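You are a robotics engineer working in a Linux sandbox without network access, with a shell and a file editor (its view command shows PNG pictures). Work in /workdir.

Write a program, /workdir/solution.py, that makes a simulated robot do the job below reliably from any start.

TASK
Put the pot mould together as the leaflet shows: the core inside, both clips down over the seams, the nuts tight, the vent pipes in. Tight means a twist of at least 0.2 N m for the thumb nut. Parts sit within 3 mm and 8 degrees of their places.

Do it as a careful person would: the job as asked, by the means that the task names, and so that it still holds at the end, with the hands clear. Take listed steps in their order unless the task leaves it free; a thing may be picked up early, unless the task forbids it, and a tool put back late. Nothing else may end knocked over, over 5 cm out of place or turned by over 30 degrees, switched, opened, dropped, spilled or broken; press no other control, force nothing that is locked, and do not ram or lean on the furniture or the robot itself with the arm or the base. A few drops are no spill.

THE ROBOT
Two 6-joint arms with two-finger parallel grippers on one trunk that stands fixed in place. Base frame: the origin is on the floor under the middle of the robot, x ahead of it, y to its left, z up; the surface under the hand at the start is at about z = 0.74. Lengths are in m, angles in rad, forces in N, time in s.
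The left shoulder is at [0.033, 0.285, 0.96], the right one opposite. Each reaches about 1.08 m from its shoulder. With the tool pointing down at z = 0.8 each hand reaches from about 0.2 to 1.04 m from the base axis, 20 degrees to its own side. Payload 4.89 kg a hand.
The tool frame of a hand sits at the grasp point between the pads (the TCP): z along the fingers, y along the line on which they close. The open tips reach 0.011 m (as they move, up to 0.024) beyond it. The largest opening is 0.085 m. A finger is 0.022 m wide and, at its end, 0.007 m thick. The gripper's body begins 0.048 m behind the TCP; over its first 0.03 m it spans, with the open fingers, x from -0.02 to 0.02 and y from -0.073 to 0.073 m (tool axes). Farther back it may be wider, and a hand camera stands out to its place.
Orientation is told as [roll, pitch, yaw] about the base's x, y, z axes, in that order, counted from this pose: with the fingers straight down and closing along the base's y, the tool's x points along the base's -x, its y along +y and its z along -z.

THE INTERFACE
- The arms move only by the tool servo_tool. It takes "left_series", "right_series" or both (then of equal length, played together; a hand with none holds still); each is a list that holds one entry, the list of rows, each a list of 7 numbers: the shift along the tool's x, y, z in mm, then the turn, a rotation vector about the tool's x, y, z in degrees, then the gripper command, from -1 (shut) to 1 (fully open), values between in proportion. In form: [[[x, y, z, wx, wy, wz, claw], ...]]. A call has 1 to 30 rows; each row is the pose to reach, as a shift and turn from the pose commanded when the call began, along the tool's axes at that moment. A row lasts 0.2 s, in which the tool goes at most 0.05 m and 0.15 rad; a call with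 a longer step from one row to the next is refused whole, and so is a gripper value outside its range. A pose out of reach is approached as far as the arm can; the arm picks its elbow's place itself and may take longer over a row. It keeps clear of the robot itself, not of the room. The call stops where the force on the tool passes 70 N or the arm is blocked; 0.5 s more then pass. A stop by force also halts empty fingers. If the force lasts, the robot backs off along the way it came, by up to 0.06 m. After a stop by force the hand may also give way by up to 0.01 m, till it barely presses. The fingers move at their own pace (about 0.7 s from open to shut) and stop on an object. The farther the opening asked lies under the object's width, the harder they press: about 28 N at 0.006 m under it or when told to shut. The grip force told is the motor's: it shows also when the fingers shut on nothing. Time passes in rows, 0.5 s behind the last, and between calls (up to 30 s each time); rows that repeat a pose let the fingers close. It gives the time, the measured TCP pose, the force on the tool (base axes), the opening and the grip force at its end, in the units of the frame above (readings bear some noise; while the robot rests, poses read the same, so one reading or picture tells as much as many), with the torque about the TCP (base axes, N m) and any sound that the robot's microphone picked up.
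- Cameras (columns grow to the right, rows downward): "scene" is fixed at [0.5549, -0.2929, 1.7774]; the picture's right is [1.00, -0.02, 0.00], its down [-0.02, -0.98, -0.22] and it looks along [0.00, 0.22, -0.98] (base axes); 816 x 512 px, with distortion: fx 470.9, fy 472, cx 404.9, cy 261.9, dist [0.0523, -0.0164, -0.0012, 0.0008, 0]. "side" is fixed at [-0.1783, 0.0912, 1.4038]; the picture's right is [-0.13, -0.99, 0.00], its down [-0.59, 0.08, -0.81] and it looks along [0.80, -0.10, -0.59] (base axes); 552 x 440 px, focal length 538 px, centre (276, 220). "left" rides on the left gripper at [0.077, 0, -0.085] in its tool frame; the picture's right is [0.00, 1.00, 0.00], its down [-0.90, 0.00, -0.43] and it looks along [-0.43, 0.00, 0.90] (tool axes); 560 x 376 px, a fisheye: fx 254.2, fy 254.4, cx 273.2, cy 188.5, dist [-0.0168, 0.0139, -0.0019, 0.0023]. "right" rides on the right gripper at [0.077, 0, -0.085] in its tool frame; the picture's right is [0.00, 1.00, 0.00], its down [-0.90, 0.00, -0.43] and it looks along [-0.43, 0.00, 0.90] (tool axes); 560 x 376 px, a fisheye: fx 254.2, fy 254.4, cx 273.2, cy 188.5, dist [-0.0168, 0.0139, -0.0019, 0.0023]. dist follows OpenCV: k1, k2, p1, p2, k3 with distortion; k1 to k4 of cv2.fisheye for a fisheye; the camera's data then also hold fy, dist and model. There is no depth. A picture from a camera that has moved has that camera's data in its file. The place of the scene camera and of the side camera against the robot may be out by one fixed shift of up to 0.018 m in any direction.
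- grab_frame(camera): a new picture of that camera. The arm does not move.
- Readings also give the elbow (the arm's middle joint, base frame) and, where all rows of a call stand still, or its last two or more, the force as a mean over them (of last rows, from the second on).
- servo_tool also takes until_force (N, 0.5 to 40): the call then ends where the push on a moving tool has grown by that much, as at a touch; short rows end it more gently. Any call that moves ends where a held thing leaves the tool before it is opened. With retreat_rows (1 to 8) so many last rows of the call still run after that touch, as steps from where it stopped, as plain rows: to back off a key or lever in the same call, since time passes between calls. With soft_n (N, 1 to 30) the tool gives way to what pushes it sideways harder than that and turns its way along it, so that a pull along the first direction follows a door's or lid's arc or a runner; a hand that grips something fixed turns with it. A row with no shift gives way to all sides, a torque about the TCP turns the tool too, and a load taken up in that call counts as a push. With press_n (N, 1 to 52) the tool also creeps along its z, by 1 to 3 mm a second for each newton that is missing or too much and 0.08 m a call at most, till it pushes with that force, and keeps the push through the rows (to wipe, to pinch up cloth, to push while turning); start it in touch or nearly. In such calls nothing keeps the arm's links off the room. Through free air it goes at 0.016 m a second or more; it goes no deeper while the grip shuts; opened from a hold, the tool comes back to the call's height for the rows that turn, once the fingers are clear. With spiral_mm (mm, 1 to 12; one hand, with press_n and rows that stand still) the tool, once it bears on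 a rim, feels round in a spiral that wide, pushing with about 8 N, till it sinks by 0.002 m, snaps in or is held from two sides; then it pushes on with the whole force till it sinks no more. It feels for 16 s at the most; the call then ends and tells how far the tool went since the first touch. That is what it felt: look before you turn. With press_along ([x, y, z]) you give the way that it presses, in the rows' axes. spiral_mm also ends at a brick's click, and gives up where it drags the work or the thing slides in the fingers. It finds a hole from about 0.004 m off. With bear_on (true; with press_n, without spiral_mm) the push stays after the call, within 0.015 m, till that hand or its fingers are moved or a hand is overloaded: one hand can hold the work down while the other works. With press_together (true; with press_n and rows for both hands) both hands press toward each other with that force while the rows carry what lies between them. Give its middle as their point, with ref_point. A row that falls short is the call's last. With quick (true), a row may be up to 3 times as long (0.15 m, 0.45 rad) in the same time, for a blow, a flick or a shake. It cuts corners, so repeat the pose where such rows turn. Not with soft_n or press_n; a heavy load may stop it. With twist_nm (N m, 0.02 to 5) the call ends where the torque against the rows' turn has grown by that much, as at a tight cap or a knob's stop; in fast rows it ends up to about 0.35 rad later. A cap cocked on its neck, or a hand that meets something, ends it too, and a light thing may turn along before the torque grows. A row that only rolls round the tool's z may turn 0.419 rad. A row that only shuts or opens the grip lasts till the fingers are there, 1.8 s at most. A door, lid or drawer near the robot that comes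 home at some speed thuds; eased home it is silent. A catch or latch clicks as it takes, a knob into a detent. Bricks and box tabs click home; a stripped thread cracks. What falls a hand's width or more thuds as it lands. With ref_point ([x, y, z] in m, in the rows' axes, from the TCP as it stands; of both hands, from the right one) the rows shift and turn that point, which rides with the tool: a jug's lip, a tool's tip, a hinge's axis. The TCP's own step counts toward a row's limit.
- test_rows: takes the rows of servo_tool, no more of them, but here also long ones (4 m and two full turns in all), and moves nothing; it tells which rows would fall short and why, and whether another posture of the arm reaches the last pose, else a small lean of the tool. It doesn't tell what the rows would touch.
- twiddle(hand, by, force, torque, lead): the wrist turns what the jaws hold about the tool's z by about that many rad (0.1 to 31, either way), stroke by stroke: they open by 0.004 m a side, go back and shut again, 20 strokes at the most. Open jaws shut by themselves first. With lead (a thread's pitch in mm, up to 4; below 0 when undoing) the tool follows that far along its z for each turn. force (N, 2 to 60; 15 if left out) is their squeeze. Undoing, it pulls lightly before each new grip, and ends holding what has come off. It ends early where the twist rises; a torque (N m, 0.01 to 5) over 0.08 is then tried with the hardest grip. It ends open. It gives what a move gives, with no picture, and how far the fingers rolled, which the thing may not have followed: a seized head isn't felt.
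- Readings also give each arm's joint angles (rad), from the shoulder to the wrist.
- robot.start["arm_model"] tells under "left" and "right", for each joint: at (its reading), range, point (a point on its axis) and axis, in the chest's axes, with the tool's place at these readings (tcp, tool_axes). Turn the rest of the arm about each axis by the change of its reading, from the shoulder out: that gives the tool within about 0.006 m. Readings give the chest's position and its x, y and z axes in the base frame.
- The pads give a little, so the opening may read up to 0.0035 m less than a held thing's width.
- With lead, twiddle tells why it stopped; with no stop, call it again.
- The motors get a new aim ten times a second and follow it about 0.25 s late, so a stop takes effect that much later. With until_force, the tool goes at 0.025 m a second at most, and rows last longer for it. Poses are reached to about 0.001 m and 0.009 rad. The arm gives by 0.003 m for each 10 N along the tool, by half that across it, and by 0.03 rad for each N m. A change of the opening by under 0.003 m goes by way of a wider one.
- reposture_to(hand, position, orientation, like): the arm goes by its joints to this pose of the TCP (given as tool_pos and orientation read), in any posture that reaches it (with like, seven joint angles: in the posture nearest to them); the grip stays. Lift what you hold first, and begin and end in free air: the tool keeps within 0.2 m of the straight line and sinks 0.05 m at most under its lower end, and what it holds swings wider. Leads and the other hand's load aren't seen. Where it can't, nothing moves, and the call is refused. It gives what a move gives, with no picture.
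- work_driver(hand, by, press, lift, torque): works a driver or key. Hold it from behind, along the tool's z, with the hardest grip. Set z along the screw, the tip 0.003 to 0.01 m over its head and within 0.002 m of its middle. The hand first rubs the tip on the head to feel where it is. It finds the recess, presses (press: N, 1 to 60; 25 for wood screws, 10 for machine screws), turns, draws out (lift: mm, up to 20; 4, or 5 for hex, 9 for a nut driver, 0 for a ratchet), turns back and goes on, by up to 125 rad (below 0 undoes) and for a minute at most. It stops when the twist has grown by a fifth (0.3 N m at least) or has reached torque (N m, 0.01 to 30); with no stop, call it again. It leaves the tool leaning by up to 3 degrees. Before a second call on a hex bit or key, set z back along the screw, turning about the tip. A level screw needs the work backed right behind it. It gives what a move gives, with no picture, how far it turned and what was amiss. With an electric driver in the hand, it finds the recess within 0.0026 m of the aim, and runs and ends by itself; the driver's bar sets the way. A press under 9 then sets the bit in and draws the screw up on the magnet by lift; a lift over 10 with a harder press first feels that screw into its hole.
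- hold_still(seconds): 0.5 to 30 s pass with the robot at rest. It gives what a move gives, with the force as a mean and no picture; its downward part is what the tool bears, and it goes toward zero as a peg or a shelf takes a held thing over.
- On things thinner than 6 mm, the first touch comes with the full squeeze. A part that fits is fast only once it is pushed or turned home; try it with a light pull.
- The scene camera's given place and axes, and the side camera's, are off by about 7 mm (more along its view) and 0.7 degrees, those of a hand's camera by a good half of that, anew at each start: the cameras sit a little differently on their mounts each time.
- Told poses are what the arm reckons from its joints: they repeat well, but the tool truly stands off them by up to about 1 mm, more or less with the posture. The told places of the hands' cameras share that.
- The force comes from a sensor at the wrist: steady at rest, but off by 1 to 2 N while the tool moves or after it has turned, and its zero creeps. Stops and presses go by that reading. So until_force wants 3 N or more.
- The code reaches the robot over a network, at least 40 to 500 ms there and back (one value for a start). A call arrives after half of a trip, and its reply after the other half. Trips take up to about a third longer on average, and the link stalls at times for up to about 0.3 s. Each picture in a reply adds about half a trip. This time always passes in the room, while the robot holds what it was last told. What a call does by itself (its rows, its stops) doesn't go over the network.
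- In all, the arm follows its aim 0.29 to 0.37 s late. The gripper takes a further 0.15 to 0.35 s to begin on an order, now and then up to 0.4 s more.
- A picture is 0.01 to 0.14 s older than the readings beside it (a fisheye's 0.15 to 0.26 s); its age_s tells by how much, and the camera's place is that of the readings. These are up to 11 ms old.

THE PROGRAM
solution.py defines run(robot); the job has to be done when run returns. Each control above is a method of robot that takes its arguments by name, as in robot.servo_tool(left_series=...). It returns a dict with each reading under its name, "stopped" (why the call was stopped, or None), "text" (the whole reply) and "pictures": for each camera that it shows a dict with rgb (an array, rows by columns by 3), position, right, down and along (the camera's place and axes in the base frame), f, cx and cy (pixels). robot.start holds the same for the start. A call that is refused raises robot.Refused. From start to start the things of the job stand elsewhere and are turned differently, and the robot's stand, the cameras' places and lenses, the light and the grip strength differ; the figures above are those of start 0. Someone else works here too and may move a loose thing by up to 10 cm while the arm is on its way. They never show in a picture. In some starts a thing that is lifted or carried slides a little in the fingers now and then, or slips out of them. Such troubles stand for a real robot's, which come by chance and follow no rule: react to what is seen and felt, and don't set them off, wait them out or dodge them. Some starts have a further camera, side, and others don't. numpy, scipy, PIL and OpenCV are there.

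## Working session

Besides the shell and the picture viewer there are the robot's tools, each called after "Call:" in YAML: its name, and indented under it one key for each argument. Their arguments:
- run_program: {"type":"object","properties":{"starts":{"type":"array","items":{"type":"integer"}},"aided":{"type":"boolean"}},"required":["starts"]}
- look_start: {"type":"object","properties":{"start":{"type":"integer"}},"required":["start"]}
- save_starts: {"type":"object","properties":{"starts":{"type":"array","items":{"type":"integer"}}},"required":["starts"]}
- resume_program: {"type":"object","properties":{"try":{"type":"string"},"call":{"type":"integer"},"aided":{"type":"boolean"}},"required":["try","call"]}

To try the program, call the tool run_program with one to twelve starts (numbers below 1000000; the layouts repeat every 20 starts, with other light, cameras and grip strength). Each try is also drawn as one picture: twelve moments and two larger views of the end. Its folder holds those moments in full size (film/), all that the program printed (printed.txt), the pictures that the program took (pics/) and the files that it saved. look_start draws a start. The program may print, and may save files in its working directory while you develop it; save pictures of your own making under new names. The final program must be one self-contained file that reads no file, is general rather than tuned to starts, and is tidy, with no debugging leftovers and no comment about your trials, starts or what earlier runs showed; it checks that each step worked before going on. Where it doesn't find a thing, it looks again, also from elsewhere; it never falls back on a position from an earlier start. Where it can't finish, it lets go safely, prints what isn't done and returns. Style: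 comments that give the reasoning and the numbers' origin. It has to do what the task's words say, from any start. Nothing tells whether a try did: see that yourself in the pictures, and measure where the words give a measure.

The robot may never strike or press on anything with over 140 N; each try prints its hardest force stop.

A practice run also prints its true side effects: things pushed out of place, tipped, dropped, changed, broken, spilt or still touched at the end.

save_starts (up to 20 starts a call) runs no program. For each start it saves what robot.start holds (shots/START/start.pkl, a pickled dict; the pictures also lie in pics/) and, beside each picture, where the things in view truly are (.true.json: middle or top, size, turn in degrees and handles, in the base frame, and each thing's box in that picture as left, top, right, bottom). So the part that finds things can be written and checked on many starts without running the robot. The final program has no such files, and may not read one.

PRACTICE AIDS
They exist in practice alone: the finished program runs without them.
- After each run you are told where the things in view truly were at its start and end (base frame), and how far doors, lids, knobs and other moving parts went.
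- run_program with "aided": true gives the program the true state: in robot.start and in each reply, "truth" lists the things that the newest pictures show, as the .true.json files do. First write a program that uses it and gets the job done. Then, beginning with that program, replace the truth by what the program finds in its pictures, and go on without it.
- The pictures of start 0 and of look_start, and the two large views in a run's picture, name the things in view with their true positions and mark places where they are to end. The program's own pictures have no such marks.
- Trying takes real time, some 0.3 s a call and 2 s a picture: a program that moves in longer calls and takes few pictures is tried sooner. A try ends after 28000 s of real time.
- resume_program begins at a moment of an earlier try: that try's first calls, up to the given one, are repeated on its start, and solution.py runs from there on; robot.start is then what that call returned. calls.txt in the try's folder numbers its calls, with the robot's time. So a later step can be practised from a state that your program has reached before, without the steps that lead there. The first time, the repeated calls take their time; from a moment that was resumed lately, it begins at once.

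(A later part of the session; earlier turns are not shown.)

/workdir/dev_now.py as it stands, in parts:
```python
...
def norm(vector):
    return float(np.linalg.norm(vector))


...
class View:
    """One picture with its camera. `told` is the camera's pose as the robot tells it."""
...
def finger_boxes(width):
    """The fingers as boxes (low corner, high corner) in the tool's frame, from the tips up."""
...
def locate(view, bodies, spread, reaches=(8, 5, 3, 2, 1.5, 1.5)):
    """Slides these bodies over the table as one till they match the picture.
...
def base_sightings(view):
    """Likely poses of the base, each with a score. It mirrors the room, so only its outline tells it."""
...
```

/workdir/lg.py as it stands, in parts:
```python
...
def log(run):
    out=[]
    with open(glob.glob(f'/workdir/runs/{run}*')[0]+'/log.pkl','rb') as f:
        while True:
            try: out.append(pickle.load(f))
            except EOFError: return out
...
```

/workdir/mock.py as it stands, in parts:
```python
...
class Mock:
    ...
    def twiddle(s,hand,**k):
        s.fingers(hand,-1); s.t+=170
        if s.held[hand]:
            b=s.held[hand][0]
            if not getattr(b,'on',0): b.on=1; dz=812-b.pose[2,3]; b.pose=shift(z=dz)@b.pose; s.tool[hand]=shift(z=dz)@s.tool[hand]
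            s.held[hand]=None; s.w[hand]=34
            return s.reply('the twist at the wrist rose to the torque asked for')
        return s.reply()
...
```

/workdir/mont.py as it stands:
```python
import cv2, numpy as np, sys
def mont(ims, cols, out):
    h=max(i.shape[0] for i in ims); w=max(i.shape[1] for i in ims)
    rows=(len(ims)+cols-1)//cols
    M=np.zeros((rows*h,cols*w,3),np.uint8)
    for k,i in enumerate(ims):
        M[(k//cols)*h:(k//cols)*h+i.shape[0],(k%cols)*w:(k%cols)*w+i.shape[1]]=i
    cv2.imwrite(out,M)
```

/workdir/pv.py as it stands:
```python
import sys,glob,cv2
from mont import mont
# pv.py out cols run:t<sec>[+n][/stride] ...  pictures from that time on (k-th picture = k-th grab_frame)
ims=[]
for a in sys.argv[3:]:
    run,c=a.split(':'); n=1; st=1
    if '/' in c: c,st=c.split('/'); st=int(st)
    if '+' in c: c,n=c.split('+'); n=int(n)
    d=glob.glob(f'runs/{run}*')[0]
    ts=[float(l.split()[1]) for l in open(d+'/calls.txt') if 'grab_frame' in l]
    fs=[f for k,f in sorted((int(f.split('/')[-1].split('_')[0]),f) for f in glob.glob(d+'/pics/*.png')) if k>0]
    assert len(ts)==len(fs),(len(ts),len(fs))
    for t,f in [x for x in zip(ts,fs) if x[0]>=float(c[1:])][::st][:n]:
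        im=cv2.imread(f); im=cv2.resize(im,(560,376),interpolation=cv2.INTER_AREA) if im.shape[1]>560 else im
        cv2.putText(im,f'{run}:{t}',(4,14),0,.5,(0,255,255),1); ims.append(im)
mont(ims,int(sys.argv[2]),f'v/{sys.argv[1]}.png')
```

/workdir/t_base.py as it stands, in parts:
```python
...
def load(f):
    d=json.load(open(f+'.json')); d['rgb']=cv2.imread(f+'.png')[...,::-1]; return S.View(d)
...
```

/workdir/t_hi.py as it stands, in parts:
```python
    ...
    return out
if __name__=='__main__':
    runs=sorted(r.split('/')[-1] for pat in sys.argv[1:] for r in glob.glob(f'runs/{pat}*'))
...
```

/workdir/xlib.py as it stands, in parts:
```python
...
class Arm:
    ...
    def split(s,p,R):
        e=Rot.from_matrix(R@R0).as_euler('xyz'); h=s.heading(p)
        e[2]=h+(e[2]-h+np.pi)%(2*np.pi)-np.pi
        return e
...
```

View /workdir/v/a.png

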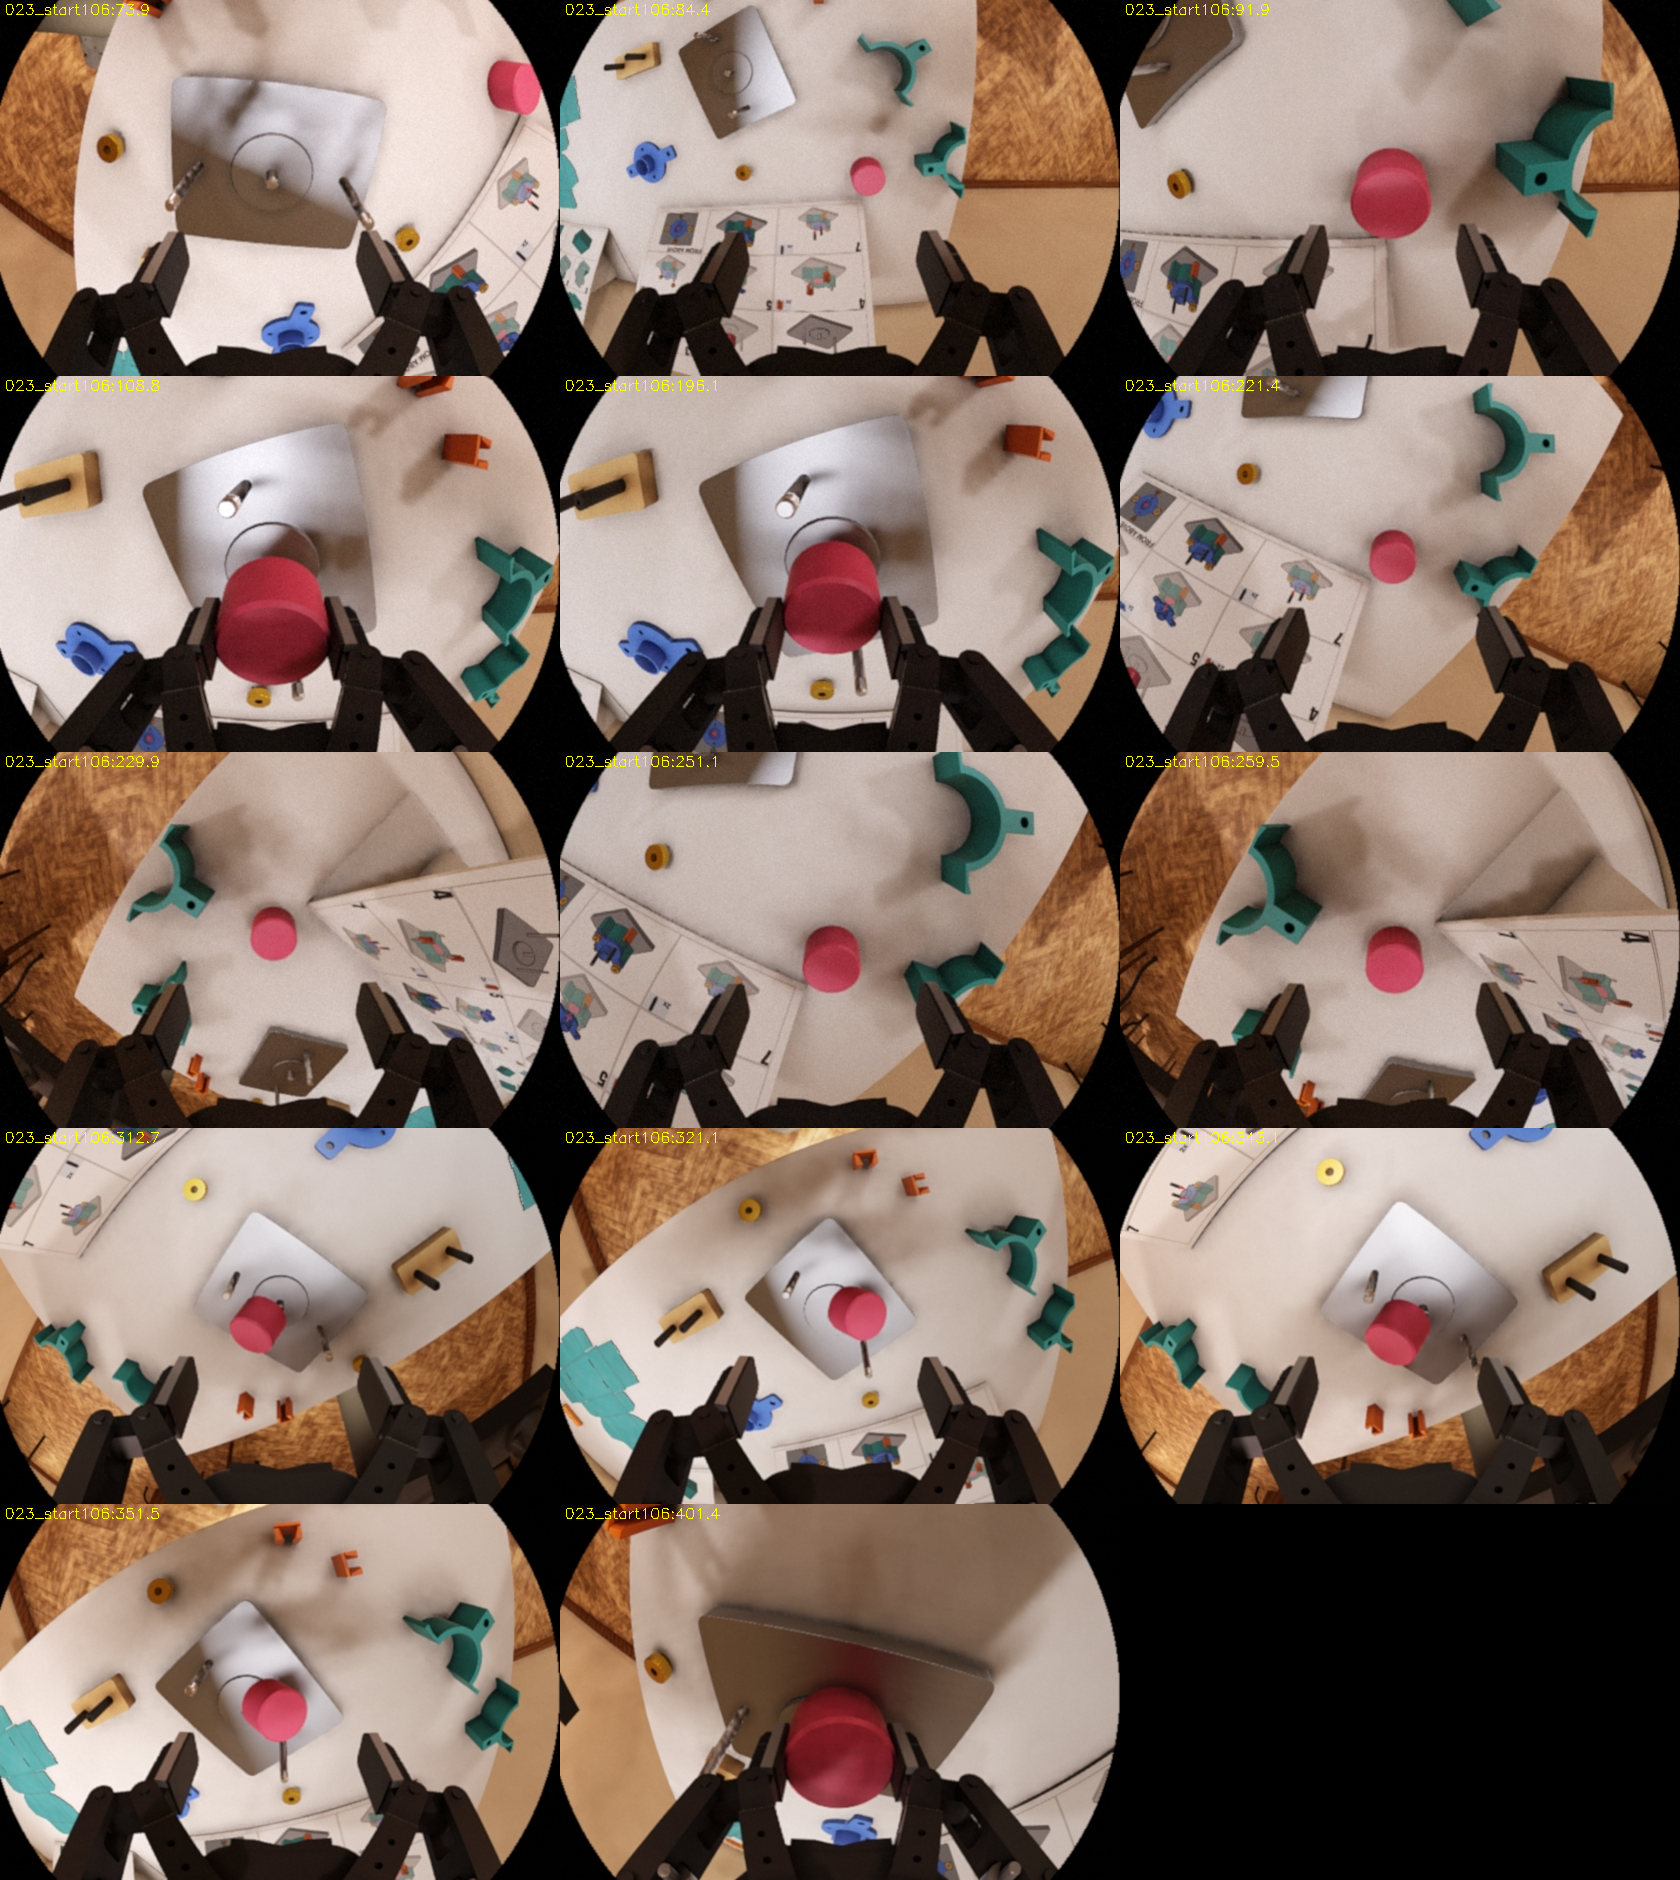

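```bash
cd /workdir && awk '$2>235 && $2<300' runs/024_start109/calls.txt | tr '\n' ';'; python3 pv.py a 3 024_start109:t255+6; echo; grep -n twiddle runs/023_start103/calls.txt | tr '\n' ';'; python3 - <<'E'
import pickle
s=pickle.load(open('shots/0/start.pkl','rb'))
for k,v in s['arm_model']['right'].items(): print(k,v)
E
```

```text
97 235.3 s grab_frame;98 235.7 s test_rows;99 239.2 s servo_tool;100 239.5 s grab_frame;101 246.3 s test_rows;102 253.2 s servo_tool;103 254.6 s servo_tool;104 258.1 s servo_tool;105 259.7 s servo_tool;106 260.0 s grab_frame;107 262.2 s servo_tool;108 262.7 s test_rows;109 269.8 s servo_tool;110 271.4 s servo_tool;111 273.0 s servo_tool;112 273.3 s grab_frame;113 277.2 s test_rows;114 280.9 s servo_tool;115 282.7 s servo_tool;116 284.8 s servo_tool;117 285.2 s test_rows;118 291.2 s servo_tool;119 293.4 s servo_tool;120 293.8 s grab_frame;121 294.3 s test_rows;122 297.8 s servo_tool;123 298.1 s grab_frame;124 298.7 s test_rows;
169:169 453.2 s twiddle;170:170 516.4 s twiddle;171:171 580.1 s twiddle;172:172 610.4 s twiddle;173:173 652.9 s twiddle;174:174 732.2 s twiddle;209:209 844.3 s twiddle;210:210 896.7 s twiddle;211:211 965.3 s twiddle;212:212 1029.3 s twiddle;213:213 1106.3 s twiddle;249:249 1243.2 s twiddle;250:250 1306.5 s twiddle;251:251 1381.0 s twiddle;252:252 1451.7 s twiddle;253:253 1502.8 s twiddle;254:254 1572.3 s twiddle;289:289 1667.9 s twiddle;290:290 1737.3 s twiddle;291:291 1808.7 s twiddle;292:292 1847.0 s twiddle;at [0.18431, 0.0192, 0.0, 1.67011, 1.68791, 1.57167, 0.18256]
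range [[-2.96706, 2.96706], [-1.65806, 1.95477], [0.0, 0.0], [0.03491, 2.86234], [-1.15192, 4.76475], [-2.96706, 2.96706], [-3.05433, 3.05433]]
point [[0.06, -0.42, 0.0], [0.0347, -0.2843, 0.0], [0.0347, -0.2843, 0.0], [0.0667, -0.4116, 0.4249], [0.4494, -0.3403, 0.3786], [0.4261, -0.2155, 0.3786], [0.5243, -0.1972, 0.2785]]
axis [[0.0, 0.0, 1.0], [-0.1832, 0.9831, 0.0], [0.0, 0.0, 0.0], [-0.1832, 0.9831, 0.0], [0.1832, -0.9831, 0.0], [-0.9831, -0.1832, 0.0012], [-0.0011, -0.001, -1.0]]
slides [False, False, False, False, False, False, False]
tcp [0.5242, -0.1974, 0.1364]
tool_axes [[-1.0, -0.0018, 0.0011], [-0.0018, 1.0, -0.001], [-0.0011, -0.001, -1.0]]
```

View /workdir/v/a.png

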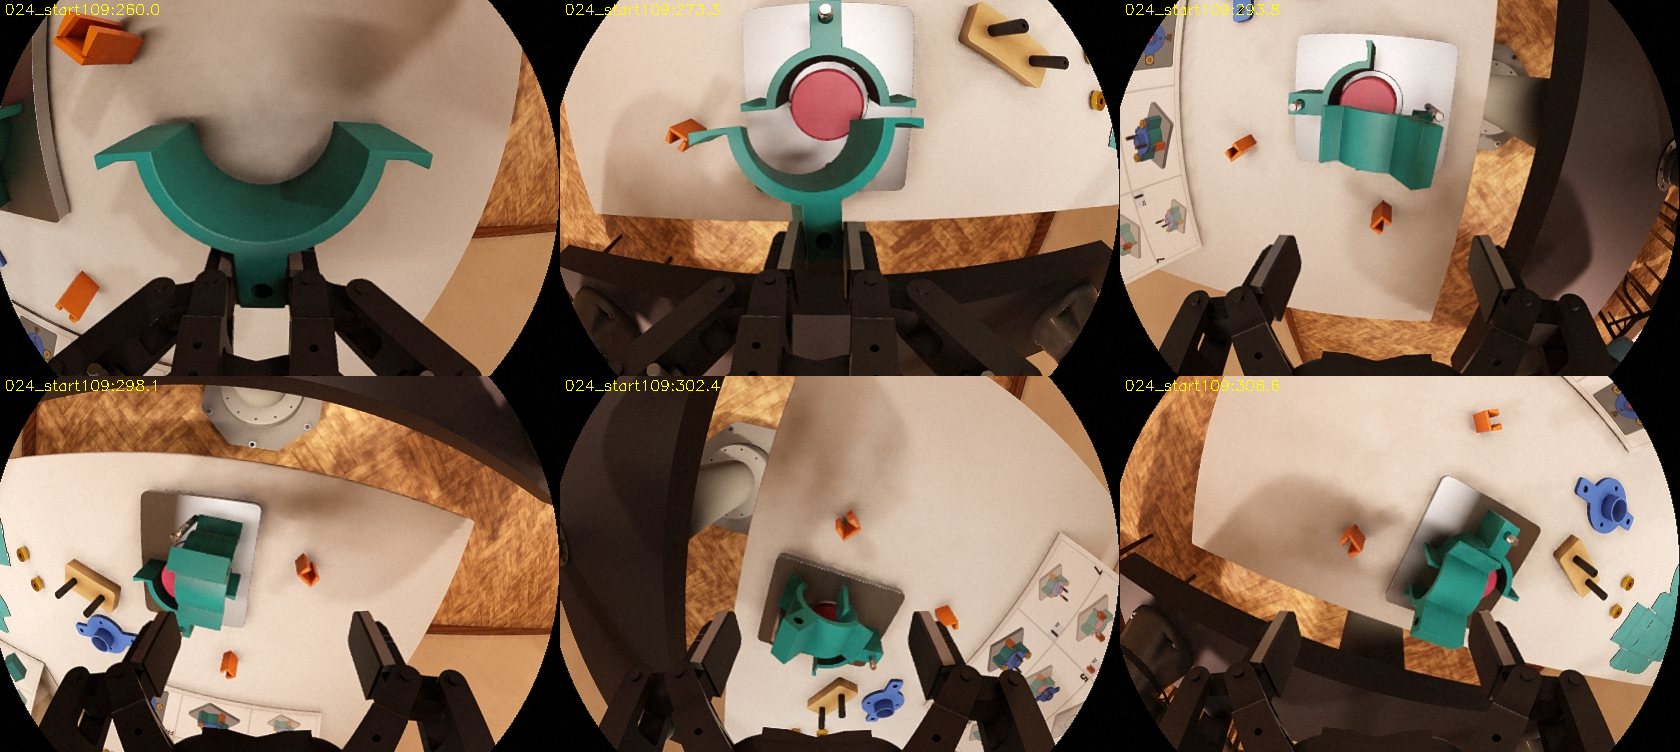

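```bash
cd /workdir && for s in 100 101 102 104 105 107 108; do grep twiddle runs/023_start$s/calls.txt | awk '{printf "%s@%s ", $1,$2}'; echo; done; grep -h -A0 twiddle runs/013_start6*/dev.txt | head -8 | cut -c1-420; cat > solution.py <<'E'
def run(robot):
    t = robot.start["text"]; print(t[:1300])
    hand = "left" if robot.start["left_tool_pos"][2] < 0.95 else "right"
    for _ in range(2):
        r = robot.twiddle(hand=hand, by=31, force=15, torque=0.35, lead=1.25)
        print([l for l in r["text"].split("\n") if not l.startswith(("left_", "right_", "chest"))], r[hand+"_tool_pos"], r[hand+"_joint angles"], r[hand+"_ft_torque"], r[hand+"_force"])
E
```

```text
176@462.4 177@525.6 178@562.4 200@672.2 201@734.2 202@780.1 
606@1488.1 607@1554.1 608@1592.2 654@1753.1 655@1817.5 656@1876.3 
337@802.2 338@866.4 339@942.6 375@1084.0 376@1148.5 377@1211.8 
171@450.8 172@514.4 173@550.0 193@652.1 194@716.3 195@751.6 
277@727.8 278@790.2 279@839.3 300@947.5 301@1011.2 302@1084.4 
180@485.8 181@549.6 182@610.1 202@714.5 203@777.9 204@814.8 
182@485.2 183@552.1 184@589.8 357@1038.3 358@1103.8 359@1141.2 
   twiddle [631.6 -74.3 842.3] None ['fingers rolled: 16.93', 'strokes: 6']
   twiddle [631.5 -75.  839.5] None ['fingers rolled: 15.708', 'strokes: 6']
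   twiddle [631.7 -74.6 836.8] the twist at the wrist rose to the torque asked for ['fingers rolled: 5.306', 'strokes: 4']
--
   twiddle [569.7  28.1 842.1] None ['fingers rolled: 17.802', 'strokes: 7']
   twiddle [568.4  28.3 839.9] None ['fingers rolled: 15.708', 'strokes: 6']
   twiddle [568.4  28.4 839.4] the twist at the wrist rose to the torque asked for ['fingers rolled: 4.869', 'strokes: 4']
--
```

Call:
resume_program:
  try: "023_start103"
  call: 170

```text
start 103: the program ran to its end; ended at 611 s after 2 calls; force stops 0; side effects: none; picture: runs/028_start103/film.png
truly, at the start (base frame, m): mould base middle [0.565, -0.113, 0.781], turned 178.0 degrees; mould core middle [0.53, 0.216, 0.759], turned -77.0 degrees; mould half middle [0.395, 0.172, 0.765], turned -29.0 degrees; seam clip middle [0.43, -0.123, 0.76], turned -98.0 degrees; mould half middle [0.401, 0.027, 0.765], turned -178.0 degrees; seam clip middle [0.649, 0.107, 0.76], turned 76.0 degrees; pouring plate middle [0.595, -0.295, 0.755], turned -103.0 degrees; vent pipe middle [0.415, -0.308, 0.778], turned 111.0 degrees; vent pipe middle [0.435, -0.36, 0.778], turned 111.0 degrees; thumb nut middle [0.377, -0.096, 0.747], turned 68.0 degrees; thumb nut middle [0.427, -0.185, 0.747], turned -23.0 degrees; pipe rack middle [0.425, -0.334, 0.75], turned -69.0 degrees; teal mailer left inner wall middle [0.457, -0.551, 0.741], turned to 0.0 degrees (shut 90.0, open 0.0); teal mailer left wall top middle [0.457, -0.585, 0.741], turned to 0.0 degrees (shut 90.0, open 0.0); teal mailer left outer wall middle [0.457, -0.62, 0.741], turned to 0.0 degrees (shut 90.0, open 0.0); teal mailer left back ear middle [0.544, -0.63, 0.741], turned to 0.0 degrees (shut 90.0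, open 0.0)
truly, at the end (base frame, m): mould base middle [0.565, -0.113, 0.781], turned 178.0 degrees; mould core middle [0.564, -0.113, 0.777], turned -79.0 degrees; mould half middle [0.6, -0.115, 0.779], turned -3.0 degrees; seam clip middle [0.561, -0.17, 0.774], turned 178.0 degrees; mould half middle [0.528, -0.112, 0.779], turned 177.0 degrees; seam clip middle [0.568, -0.057, 0.774], turned -3.0 degrees; pouring plate middle [0.564, -0.113, 0.819], turned 178.0 degrees; vent pipe middle [0.415, -0.308, 0.778], turned 111.0 degrees; vent pipe middle [0.435, -0.36, 0.778], turned 111.0 degrees; thumb nut middle [0.505, -0.111, 0.819], turned 45.0 degrees; thumb nut middle [0.427, -0.185, 0.747], turned -23.0 degrees; pipe rack middle [0.425, -0.334, 0.75], turned -69.0 degrees; leaflet middle [0.803, -0.047, 0.873], turned -94.0 degrees
truly, parts that move: teal mailer left inner wall turns from 90 (shut) to 0 (open) degrees: 0 at the start, 0 to 0 on the way, 0 at the end; teal mailer left wall top turns from 90 (shut) to 0 (open) degrees: 0 at the start, 0 to 0 on the way, 0 at the end; teal mailer left outer wall turns from 90 (shut) to 0 (open) degrees: 0 at the start, 0 to 0 on the way, 0 at the end; teal mailer left back ear turns from 90 (shut) to 0 (open) degrees: 0 at the start, 0 to 0 on the way, 0 at the end; teal mailer left front ear turns from 90 (shut) to 0 (open) degrees: -0 at the start, -0 to -0 on the way, -0 at the end; teal mailer front wall turns from 90 (shut) to 0 (open) degrees: 0 at the start, 0 to 0 on the way, 0 at the end
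time: 516.4
left_tool_pos: [0.2788, 0.5993, 1.0403]
left_orientation: [-0.004, 0.003, 0.003]
left_force: [-3.1, -5.6, 0.6]
left_mean force: [-3.26, -5.85, 0.42]
left_ft_torque: [0.73, -0.39, 0.05]
left_gripper_width: 0.036
left_grasp_force: 0.1
left_joint angles: [-1.18, -0.602, 0.0, 2.243, 1.637, 1.573, -1.175]
left_elbow: [-0.025, 0.1951, 1.31]
right_tool_pos: [0.505, -0.1102, 0.8411]
right_orientation: [-0.021, -0.012, -2.311]
right_force: [5.7, -0.5, 2.6]
right_mean force: [5.84, -0.25, 2.38]
right_ft_torque: [-0.01, 0.73, -0.14]
right_gripper_width: 0.0396
right_grasp_force: 0.1
right_joint angles: [0.353, 0.356, 0.0, 1.984, 2.32, 1.559, 2.663]
right_elbow: [0.197, -0.3621, 1.3581]
chest position: [-0.0001, 0.0, 0.9601]
chest axes: [[1.0, 0.0, 0.0], [0.0, 1.0, 0.0], [0.0, 0.0, 1.0]]
fingers rolled: 15.708
strokes: 6
['time: 580.1', 'fingers rolled: 10.472', 'strokes: 6', 'stopped: it turns too hard, or the strokes slip, at about 0.32 N m'] [0.5045, -0.1101, 0.8413] [0.351, 0.354, 0.0, 1.988, 2.323, 1.552, 0.988] [0.02, 0.23, -0.04] [1.8, -0.3, 0.8]
['time: 610.4', 'fingers rolled: 2.618', 'strokes: 4', 'stopped: it turns too hard, or the strokes slip, at about 0.30 N m'] [0.5051, -0.1107, 0.8418] [0.346, 0.353, 0.0, 1.99, 2.325, 1.545, 0.895] [-0.01, 0.24, -0.04] [1.8, -0.1, -0.1]
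```

```bash
cd /workdir && cp dev_now.py solution.py && cat > t_base2.py <<'E'
import sys,json,cv2,numpy as np,importlib.util,math,glob,pickle
spec=importlib.util.spec_from_file_location('S','/workdir/solution.py'); S=importlib.util.module_from_spec(spec); spec.loader.exec_module(S)
def load(f):
    d=json.load(open(f[:-4]+'.json')); d['rgb']=cv2.imread(f)[...,::-1]; return S.View(d)
seen=set(); out=[]
for r in sorted(glob.glob('runs/0*'))[::-1]:
    n=int(r.split('start')[1])
    if n in seen or n%2!=int(sys.argv[1]): continue
    fs=sorted(glob.glob(r+'/pics/*.png')); fs=[f for f in fs if not f.split('/')[-1].startswith('000')]
    sc=[f for f in fs if 'scene' in f][:1]; ri=[f for f in fs if 'right' in f][:1]; le=[f for f in fs if 'left' in f][:1]
    if not(sc and ri and le) or not sc[0].endswith('004_scene.png'): continue
    seen.add(n); row=[]
    for f in sc+ri+le:
        v=load(f); c=[]
        for score,guess in S.base_sightings(v):
            pose,match,count=S.locate(v,[(S.BASE,guess)],(4,4,.04),(4,3,2,1.5,1.5))
            c.append((score,match,count,*pose[:2,3]))
        row.append(np.array(c))
    out.append((n,row))
pickle.dump(out,open(f'base{sys.argv[1]}.pkl','wb'))
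E
export OMP_NUM_THREADS=1; time (python3 t_base2.py 0 & python3 t_base2.py 1; wait); python3 - <<'E'
import pickle,numpy as np
np.set_printoptions(precision=2,suppress=True,linewidth=200)
D=pickle.load(open('/workdir/base0.pkl','rb'))+pickle.load(open('/workdir/base1.pkl','rb'))
T=[[],[]];F=[[],[]]
for n,row in D:
    allc=np.vstack(row); ref=allc[np.argmax((allc[:,0]+allc[:,1])*(allc[:,2]>500))][3:]
    for k,c in enumerate(row):
        t=np.linalg.norm(c[:,3:]-ref,axis=1)<30
        if not t.any(): print('missing',n,k)
        for x,tt in zip(c,t): (T if tt else F)[k>0].append((n,*x))
for k in (0,1):
    t,f=np.array(T[k]),np.array(F[k]); print(len(t),len(f))
    print('true lowest'); print(t[np.argsort(t[:,1]+t[:,2])[:6]]); print('false highest'); print(f[np.argsort(-f[:,1]-f[:,2])[:8]]); print('min count',t[:,3].min(), 'x range',t[:,4].min(),t[:,4].max(),t[:,5].min(),t[:,5].max())
E
```

```text
missing 108 2
missing 74 1
missing 66 1
missing 66 2
missing 48 1
missing 103 1
missing 67 1
missing 51 1
missing 43 1
55 110
true lowest
[[  70.      0.69    0.52  674.    551.99   22.55]
 [  44.      0.64    0.63  596.    602.9    20.84]
 [  63.      0.56    0.73  838.    546.73 -124.6 ]
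 [  75.      0.66    0.64  765.    575.45 -101.57]
 [  78.      0.7     0.62  765.    517.45  -23.96]
 [ 101.      0.68    0.67  610.    492.61  -13.46]]
false highest
[[  42.      0.38    0.59  833.    724.57  185.17]
 [  43.      0.36    0.56  832.    791.8   116.6 ]
 [ 102.      0.37    0.55  833.    741.97  182.24]
 [  86.      0.47    0.43  833.    996.7  -208.92]
 [  84.      0.32    0.56  639.    261.48 -250.01]
 [  86.      0.46    0.41  754.    998.28  -67.95]
 [  42.      0.4     0.47  654.    802.4  -491.21]
 [  75.      0.34    0.52  832.    844.96 -103.99]]
min count 591.0 x range 355.3475230633148 697.7300287286291 -160.90629940492724 85.24242182070135
101 229
true lowest
[[  86.      0.4     0.44  646.    691.91  -47.83]
 [ 107.      0.42    0.48  645.    363.8  -146.97]
 [  47.      0.44    0.48  662.    362.51 -149.84]
 [  86.      0.42    0.53  652.    690.32  -52.89]
 [  83.      0.39    0.56  655.    567.34 -112.2 ]
 [ 102.      0.48    0.48  728.    458.41  -23.76]]
false highest
[[  51.      0.62    0.92  635.    398.88   37.86]
 [  74.      0.59    0.76  667.    502.92   15.3 ]
 [ 108.      0.54    0.8   646.    433.5   -30.04]
 [ 103.      0.5     0.63  668.    564.44 -111.32]
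 [  43.      0.47    0.63  669.    569.92 -121.48]
 [  67.      0.46    0.64  644.    363.25 -148.72]
 [  49.      0.38    0.71  244.    158.2  -480.49]
 [  66.      0.48    0.61  671.    688.73  -51.26]]
min count 574.0 x range 358.9105290308744 691.9116498937709 -152.43855235455442 92.05379457276346
real	5m30.235s
user	8m28.989s
sys	2m5.147s
```

```bash
cd /workdir && awk '$2>100 && $2<215' runs/023_start106/calls.txt | tr '\n' ';'; echo; grep -h -B3 -A1 "shifted" runs/*/dev.txt | grep -E "in hand|shifted" | cut -c1-100 | head -40; echo; python3 - <<'E'
import glob,re,numpy as np
for f in sorted(glob.glob('/workdir/runs/0[12]*/dev.txt')):
    k=None
    for l in open(f):
        if l.startswith('=='): k=l.split()[1]
        m=re.match(r'\s+in hand \[(.*)\] (\S+) (\S+)',l)
        if m:
            v=np.array(m[1].split(),float)
            if abs(v[2])>3 or float(m[3])<.45: print(f.split('/')[3],k,v,m[2],m[3],end=' | ')
E
```

```text
33 100.5 s servo_tool;34 100.8 s grab_frame;35 101.5 s test_rows;36 108.5 s servo_tool;37 108.8 s grab_frame;38 111.3 s servo_tool;39 114.2 s servo_tool;40 121.1 s servo_tool;41 122.5 s servo_tool;42 129.2 s servo_tool;43 130.6 s servo_tool;44 148.2 s servo_tool;45 149.6 s servo_tool;46 151.6 s servo_tool;47 153.0 s servo_tool;48 153.3 s grab_frame;49 157.3 s servo_tool;50 159.6 s servo_tool;51 166.0 s servo_tool;52 167.4 s servo_tool;53 185.2 s servo_tool;54 186.6 s servo_tool;55 192.6 s servo_tool;56 194.0 s servo_tool;57 195.8 s servo_tool;58 196.1 s grab_frame;59 198.5 s test_rows;60 205.4 s servo_tool;61 207.2 s servo_tool;62 209.0 s servo_tool;63 210.8 s servo_tool;64 211.2 s test_rows;
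   in hand [ 2.1 -0.  12.4] 5.0 0.17
Trying again: the half has shifted in the fingers.
   in hand [ 4.4  0.  15.8] 10.2 0.23
Trying again: the half has shifted in the fingers.
   in hand [-0.6 -0.   0.4] -2.5 0.14
Trying again: the clip has shifted in the fingers.
   in hand [ 1.6 -0.  12.6] 7.1 0.27
Trying again: the clip has shifted in the fingers.
   in hand [-4.9 -0.   8.7] -11.1 0.16
Trying again: the half has shifted in the fingers.

011_start54 pipe [-0.3  0.  -0.2] -0.5 0.42 | 013_start62 half [-1.2 -0.   4.9] -3.2 0.47 | 013_start62 half [-0.7  0.   3.1] -1.5 0.55 | 013_start65 pipe [ 0.1 -0.  -0.2] 0.2 0.44 | 013_start66 half [-1.   0.   3.3] -2.9 0.61 | 013_start66 half [ 2.1 -0.  12.4] 5.0 0.17 | 013_start66 plate [-0.   0.   3.7] -0.1 0.73 | 013_start67 half [-1.1 -0.   3.9] -3.2 0.76 | 013_start69 pipe [ 0.2 -0.  -0.2] 0.2 0.41 | 015_start70 half [ 1.   0.  -5.1] 3.3 0.51 | 015_start73 pipe [ 0.4 -0.   0.1] 0.6 0.4 | 015_start75 plate [0.  0.  6.4] 0.2 0.64 | 016_start77 half [ 4.4  0.  15.8] 10.2 0.23 | 016_start77 clip [ 0.1 -0.   0.4] 0.6 0.35 | 016_start77 plate [-0.   0.1  6.4] -0.1 0.57 | 016_start77 plate [-0.   0.   6.4] -0.1 0.56 | 016_start77 plate [ 1.3 -0.   6.6] 4.0 0.58 | 016_start77 plate [ 1.7 -0.   6. ] 4.4 0.6 | 016_start77 plate [0.7 0.  4.6] 1.9 0.57 | 016_start77 plate [ 0.9 -0.1  4.6] 2.3 0.57 | 016_start78 pipe [0.2 0.  0. ] 0.2 0.4 | 016_start81 half [ 1.4  0.  -5.3] 4.7 0.48 | 016_start81 half [ 1.6  0.  -7.6] 6.1 0.42 | 016_start90 clip [-0.6 -0.   0.4] -2.5 0.14 | 016_start90 clip [ 1.6 -0.  12.6] 7.1 0.27 | 022_start84 half [-2.6  0.   7.8] -6.6 0.61 | 022_start85 pipe [ 0.  -0.   0.1] -0.1 0.42 | 024_start109 half [-4.9 -0.   8.7] -11.1 0.16 | 
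```

```bash
cd /workdir && sed -n 78,151p src/d_view.py; cat src/c_models.py; grep -c "slipped out" runs/0[12]*/dev.txt runs/023*/printed.txt | grep -v ":0"
```

```text
class Trace:
    """The edges of one shape as one picture shows them near a guessed pose."""

    def __init__(self, view, shape, pose, others, reach):
        self.view = view
        points, ways = shape.seen_edges(carry(inv(pose), place_of(view.pose)))
        at = view.pixels(carry(pose, points))
        tangent = view.pixels(carry(pose, points + ways)) - at
        scale = view.focal[0] / np.linalg.norm(carry(pose, points) - place_of(view.pose), axis=1)
        # An edge that points at the camera has no direction in the picture.
        keep = view.open_to(carry(pose, points), others) & (np.linalg.norm(tangent, axis=1) > 0.3 * scale)
        self.points, at, tangent = points[keep], at[keep], unit(tangent[keep])
        self.normal = tangent[:, ::-1] * (1, -1)
        self.target, self.weight = at, np.zeros(len(at))
        if len(at):
            self._search(at, tangent, reach)

    def _search(self, at, tangent, reach):
        """Takes for each point the strongest change of colour across its edge, nearer ones first."""
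        steps = np.arange(-reach - 1, reach + 1.01, 0.25)
        line = at[:, None] + steps[:, None] * self.normal[:, None]
        profile = sum(self.view.sample(self.view.smooth, line + s * tangent[:, None]) for s in (-1, 0, 1)) / 3
        slope = np.linalg.norm(profile[:, 4:] - profile[:, :-4], axis=2)
        steps = steps[2:-2]
        mid = slope[:, 1:-1]
        peaks = (mid >= slope[:, :-2]) & (mid > slope[:, 2:])
        merit = peaks * np.minimum(mid, 25 + 0.2 * mid) * np.exp(-(steps[1:-1] / reach) ** 2)
        k, rows = merit.argmax(1) + 1, np.arange(len(at))
        a, b, c = slope[rows, k - 1], slope[rows, k], slope[rows, k + 1]
        offset = steps[k] + 0.125 * (a - c) / np.minimum(a - 2 * b + c, -1e-6)
        # Grain alone gives slopes of up to about 4 grey levels a pixel.
        self.weight = np.clip((b - 4) / 14, 0, 1) * (merit.max(1) > 0)
        self.target = at + np.where(self.weight > 0, offset, 0)[:, None] * self.normal

    def misses(self, camera, pose):
        """Pixels by which each edge point misses its match."""
        return ((self.view.lens(carry(inv(camera) @ pose, self.points)) - self.target) * self.normal).sum(1)


def fit(stage, spread, reaches=(5, 3, 2, 1.5, 1.5)):
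    """Moves shapes (and cameras) till their edges lie on those in the pictures.

    stage(x) lists (view, camera pose, [(shape, pose), ...]) for the unknowns x, which start at
    zero and are expected within `spread`. Returns x, each shape's share of matched edges and
    the number of edge points that were in view.
    """
    spread = np.asarray(spread, float)
    x = np.zeros(len(spread))
    for reach in reaches:
        traces = []
        for view, camera, things in stage(x):
            view.pose = camera
            traces += [Trace(view, shape, pose, things[:k] + things[k + 1:], reach)
                       for k, (shape, pose) in enumerate(things)]
        strength = np.concatenate([trace.weight for trace in traces])

        def misses(at):
            pairs = [(camera, pose) for _, camera, things in stage(at) for _, pose in things]
            return np.concatenate([trace.misses(*pair) for trace, pair in zip(traces, pairs)])

        miss = misses(x)
        slopes = np.stack([(misses(x + step) - miss) / 1e-3 for step in np.diag(spread * 1e-3)], 1)
        change = np.zeros(len(x))
        for width in (reach, reach / 2, reach / 3, reach / 3):
            # Neighbouring points share their errors, so each counts as one of 0.7 px.
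            weight = strength / (1 + ((miss + slopes @ change) / width) ** 2) ** 2 / 0.7 ** 2
            change = -np.linalg.solve(slopes.T @ (slopes * weight[:, None]) + np.eye(len(x)),
                                      slopes.T @ (miss * weight) + x / spread)
        x = x + change * spread
    matched = (np.abs(misses(x)) < 0.8) * np.minimum(2 * strength, 1)
    return x, float(matched.mean()) if len(matched) else 0.0, len(matched)



def half_outline():
    side = np.vstack([[[72, 10]], arc(41, math.asin(10 / 41), math.acos(2.9 / 41)),
                      [[2.9, 49], [5.8, 59], [0, 59]]])
    return np.vstack([side, arc(34.3, math.pi / 2, -math.pi / 2), side[::-1] * (1, -1)])


def clip_outline(lead_in):
    jaw = np.array([[7.1 + lead_in, 3.3 + lead_in], [3.9 + lead_in, -7.4], [11, -7.4], [11, 7.4]])
    return np.vstack([jaw, jaw[::-1] * (-1, 1)])


def plate_outline():
    reach = math.asin(13 / 41.8)
    side = np.vstack([arc(6, 0, math.pi / 2, (67, 7)), arc(41.8, reach, math.pi - reach),
                      arc(6, math.pi / 2, math.pi, (-67, 7))])
    return np.vstack([side, -side])


# Sizes in mm, measured by fitting these shapes to close-ups. Each part's origin is on its
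# underside: the halves' on the pot's axis, the others' in their middle.
STUDS = ((60, 0), (-60, 0))
VENTS = ((0, 30), (0, -30))
BASE = Shape(prism(slab(85, 72, 8), 0, 14), prism(ring(33.9), 14, 18), ((18, ring(4.7)), (36, ring(4.3))),
             *((*prism(ring(3.9, at), 14, 80.7), (82.7, ring(3, at))) for at in STUDS), spacing=2)
CORE = Shape(((0, ring(27.1)), (35.2, ring(25.6)), (38, ring(23.9))), prism(bore(6.5), 0, 20))
HALF = Shape(prism(half_outline(), 0, 50), prism(bore(4.75, STUDS[0]), 0, 50))
CLIP = Shape(((0, clip_outline(1.5)), *prism(clip_outline(0), 3, 37), (40, clip_outline(1.5))), spacing=1)
PLATE = Shape(prism(plate_outline(), 0, 8), prism(ring(19), 8, 30), prism(bore(16.4), 20, 30),
              *(prism(bore(4.7, at), 0, 8) for at in STUDS), *(prism(bore(3.4, at), 0, 8) for at in VENTS))
NUT = Shape(prism(ring(9), 0, 5.4), prism(ring(13), 5.4, 15), prism(bore(4.3), 0, 15), spacing=1)
PIPE = Shape(((0, ring(2.2)), (8, ring(3))), prism(ring(5.8), 8, 53), spacing=1)
RACK = Shape(prism(slab(50, 22, 6), 0, 20))
runs/013_start62/dev.txt:2
runs/013_start66/dev.txt:2
runs/013_start67/dev.txt:1
runs/015_start74/dev.txt:2
runs/015_start87/dev.txt:2
runs/023_start101/printed.txt:5
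runs/023_start102/printed.txt:1
runs/023_start106/printed.txt:1
runs/023_start108/printed.txt:2
```

```bash
cd /workdir && cat lg.py; cat > t_slide.py <<'E'
import sys,json,cv2,numpy as np,importlib.util,math,glob,pickle,time
spec=importlib.util.spec_from_file_location('S','/workdir/solution.py'); S=importlib.util.module_from_spec(spec); spec.loader.exec_module(S)
from types import SimpleNamespace as NS
KIND={k.name:k for k in S.STEPS}
def logs(r):
    out=[]
    with open(r+'/log.pkl','rb') as f:
        while True:
            try: out.append(pickle.load(f))
            except EOFError: return out
def pics(r): return [f for k,f in sorted((int(f.split('/')[-1].split('_')[0]),f) for f in glob.glob(r+'/pics/*.png')) if k>0]
def load(f):
    d=json.load(open(f[:-4]+'.json')); d['rgb']=cv2.imread(f)[...,::-1]; return d
def pairs(r):
    """every later picture of a hold, with the first one"""
    P=pics(r); L=logs(r); out=[]
    for i,e in enumerate(L):
        if e['stage']!='shut': continue
        f=P[e['n']-1]; v0=S.View(load(f)); mount=S.inv(v0.told)@e['cam']; lens=S.inv(e['tool'])@v0.told; kind=KIND[e['name']]
        def mk(f):
            v=S.View(load(f),mount); v.tool=v.told@S.inv(lens); v.opening=kind.width
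            v.screens=[(S.Box(lo-(1,0,1),hi+(1,0,1)),v.tool) for lo,hi in S.finger_boxes(kind.width)]; return v
        n=e['n']; k=i+1
        while k<len(L) and L[k]['stage']=='hover': k+=1
        later=[P[x['n']-1] for x in L[i+1:k]]
        odd=k>=len(L) or L[k]['stage']!='after'
        last=L[k-1]['n']
        out.append(NS(kind=kind,first=f,later=later,next=P[last] if odd and last<len(P) else None,mk=mk,hold=e['pose'],run=r,mount=mount,lens=lens))
        out[-1].mk=(lambda mount,lens,kind:lambda f:(lambda v:(setattr(v,'tool',v.told@S.inv(lens)),setattr(v,'opening',kind.width),setattr(v,'screens',[(S.Box(lo-(1,0,1),hi+(1,0,1)),v.tool) for lo,hi in S.finger_boxes(kind.width)]),v)[-1])(S.View(load(f),mount)))(mount,lens,kind)
    return out
if __name__=='__main__':
    from mont import mont
    ims=[]
    for r in ['runs/024_start109','runs/013_start66','runs/016_start77','runs/016_start90']:
        for p in pairs(r):
            if p.next and p.next.split('_')[-1]==p.first.split('_')[-1]:
                d=load(p.next); 
                if d['position'][2]<0.97:
                    print(r,p.kind.name,p.first,p.next)
                    for f in (p.first,p.next):
                        im=cv2.imread(f); cv2.putText(im,f[5:],(4,14),0,.5,(0,255,255),1); ims.append(im)
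    mont(ims[:16],4,'v/a.png')
E
python3 t_slide.py
```

```text
import pickle,numpy as np,cv2,math,glob
import dev
from mont import mont
G=dev.load('a_geom','b_shape','c_models','d_view','e_arm','f_find','f_fall','f_plan')
globals().update({k:v for k,v in G.items() if not k.startswith('__')})
KIND={k.name:k for k in STEPS}
def log(run):
    out=[]
    with open(glob.glob(f'/workdir/runs/{run}*')[0]+'/log.pkl','rb') as f:
        while True:
            try: out.append(pickle.load(f))
            except EOFError: return out
def view_of(e,width=None):
    f,c,d=e['lens']; C=e['cam']
    v=View(dict(rgb=e['rgb'],position=C[:3,3]/1000,right=C[:3,0],down=C[:3,1],along=C[:3,2],f=f[0],fy=f[1],cx=c[0],cy=c[1],dist=d,model='fisheye'))
    v.tool=e['tool']
    w=width if width is not None else KIND[e['name']].width
    v.opening=w; v.screens=[(Box(low-(1,0,1),high+(1,0,1)),v.tool) for low,high in finger_boxes(w)]
    return v
runs/016_start77 half runs/016_start77/pics/104_left.png runs/016_start77/pics/109_left.png
runs/016_start90 clip runs/016_start90/pics/304_left.png runs/016_start90/pics/316_left.png
runs/016_start90 clip runs/016_start90/pics/394_left.png runs/016_start90/pics/398_left.png
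```

```bash
cd /workdir && sed -i "s/if d\['position'\]\[2\]<0.97:/if True:/" t_slide.py && python3 t_slide.py
```

```text
runs/024_start109 half runs/024_start109/pics/134_left.png runs/024_start109/pics/140_left.png
runs/013_start66 core runs/013_start66/pics/047_left.png runs/013_start66/pics/054_left.png
runs/013_start66 half runs/013_start66/pics/133_left.png runs/013_start66/pics/138_left.png
runs/013_start66 clip runs/013_start66/pics/226_left.png runs/013_start66/pics/231_left.png
runs/013_start66 clip runs/013_start66/pics/257_left.png runs/013_start66/pics/264_left.png
runs/016_start77 half runs/016_start77/pics/104_left.png runs/016_start77/pics/109_left.png
runs/016_start77 clip runs/016_start77/pics/202_left.png runs/016_start77/pics/212_left.png
runs/016_start77 clip runs/016_start77/pics/242_left.png runs/016_start77/pics/252_left.png
runs/016_start77 clip runs/016_start77/pics/282_left.png runs/016_start77/pics/294_left.png
runs/016_start77 plate runs/016_start77/pics/383_right.png runs/016_start77/pics/393_right.png
runs/016_start77 plate runs/016_start77/pics/422_right.png runs/016_start77/pics/463_right.png
runs/016_start77 plate runs/016_start77/pics/492_right.png runs/016_start77/pics/532_right.png
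runs/016_start77 plate runs/016_start77/pics/603_left.png runs/016_start77/pics/642_left.png
runs/016_start77 plate runs/016_start77/pics/671_left.png runs/016_start77/pics/710_left.png
runs/016_start77 plate runs/016_start77/pics/739_left.png runs/016_start77/pics/779_left.png
runs/016_start77 plate runs/016_start77/pics/807_left.png runs/016_start77/pics/846_left.png
runs/016_start77 plate runs/016_start77/pics/875_left.png runs/016_start77/pics/914_left.png
runs/016_start77 plate runs/016_start77/pics/942_left.png runs/016_start77/pics/982_left.png
runs/016_start90 half runs/016_start90/pics/074_left.png runs/016_start90/pics/086_left.png
runs/016_start90 clip runs/016_start90/pics/185_left.png runs/016_start90/pics/195_left.png
runs/016_start90 clip runs/016_start90/pics/263_left.png runs/016_start90/pics/274_left.png
runs/016_start90 clip runs/016_start90/pics/304_left.png runs/016_start90/pics/316_left.png
runs/016_start90 clip runs/016_start90/pics/354_left.png runs/016_start90/pics/365_left.png
runs/016_start90 clip runs/016_start90/pics/394_left.png runs/016_start90/pics/398_left.png
runs/016_start90 clip runs/016_start90/pics/601_left.png runs/016_start90/pics/610_left.png
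```

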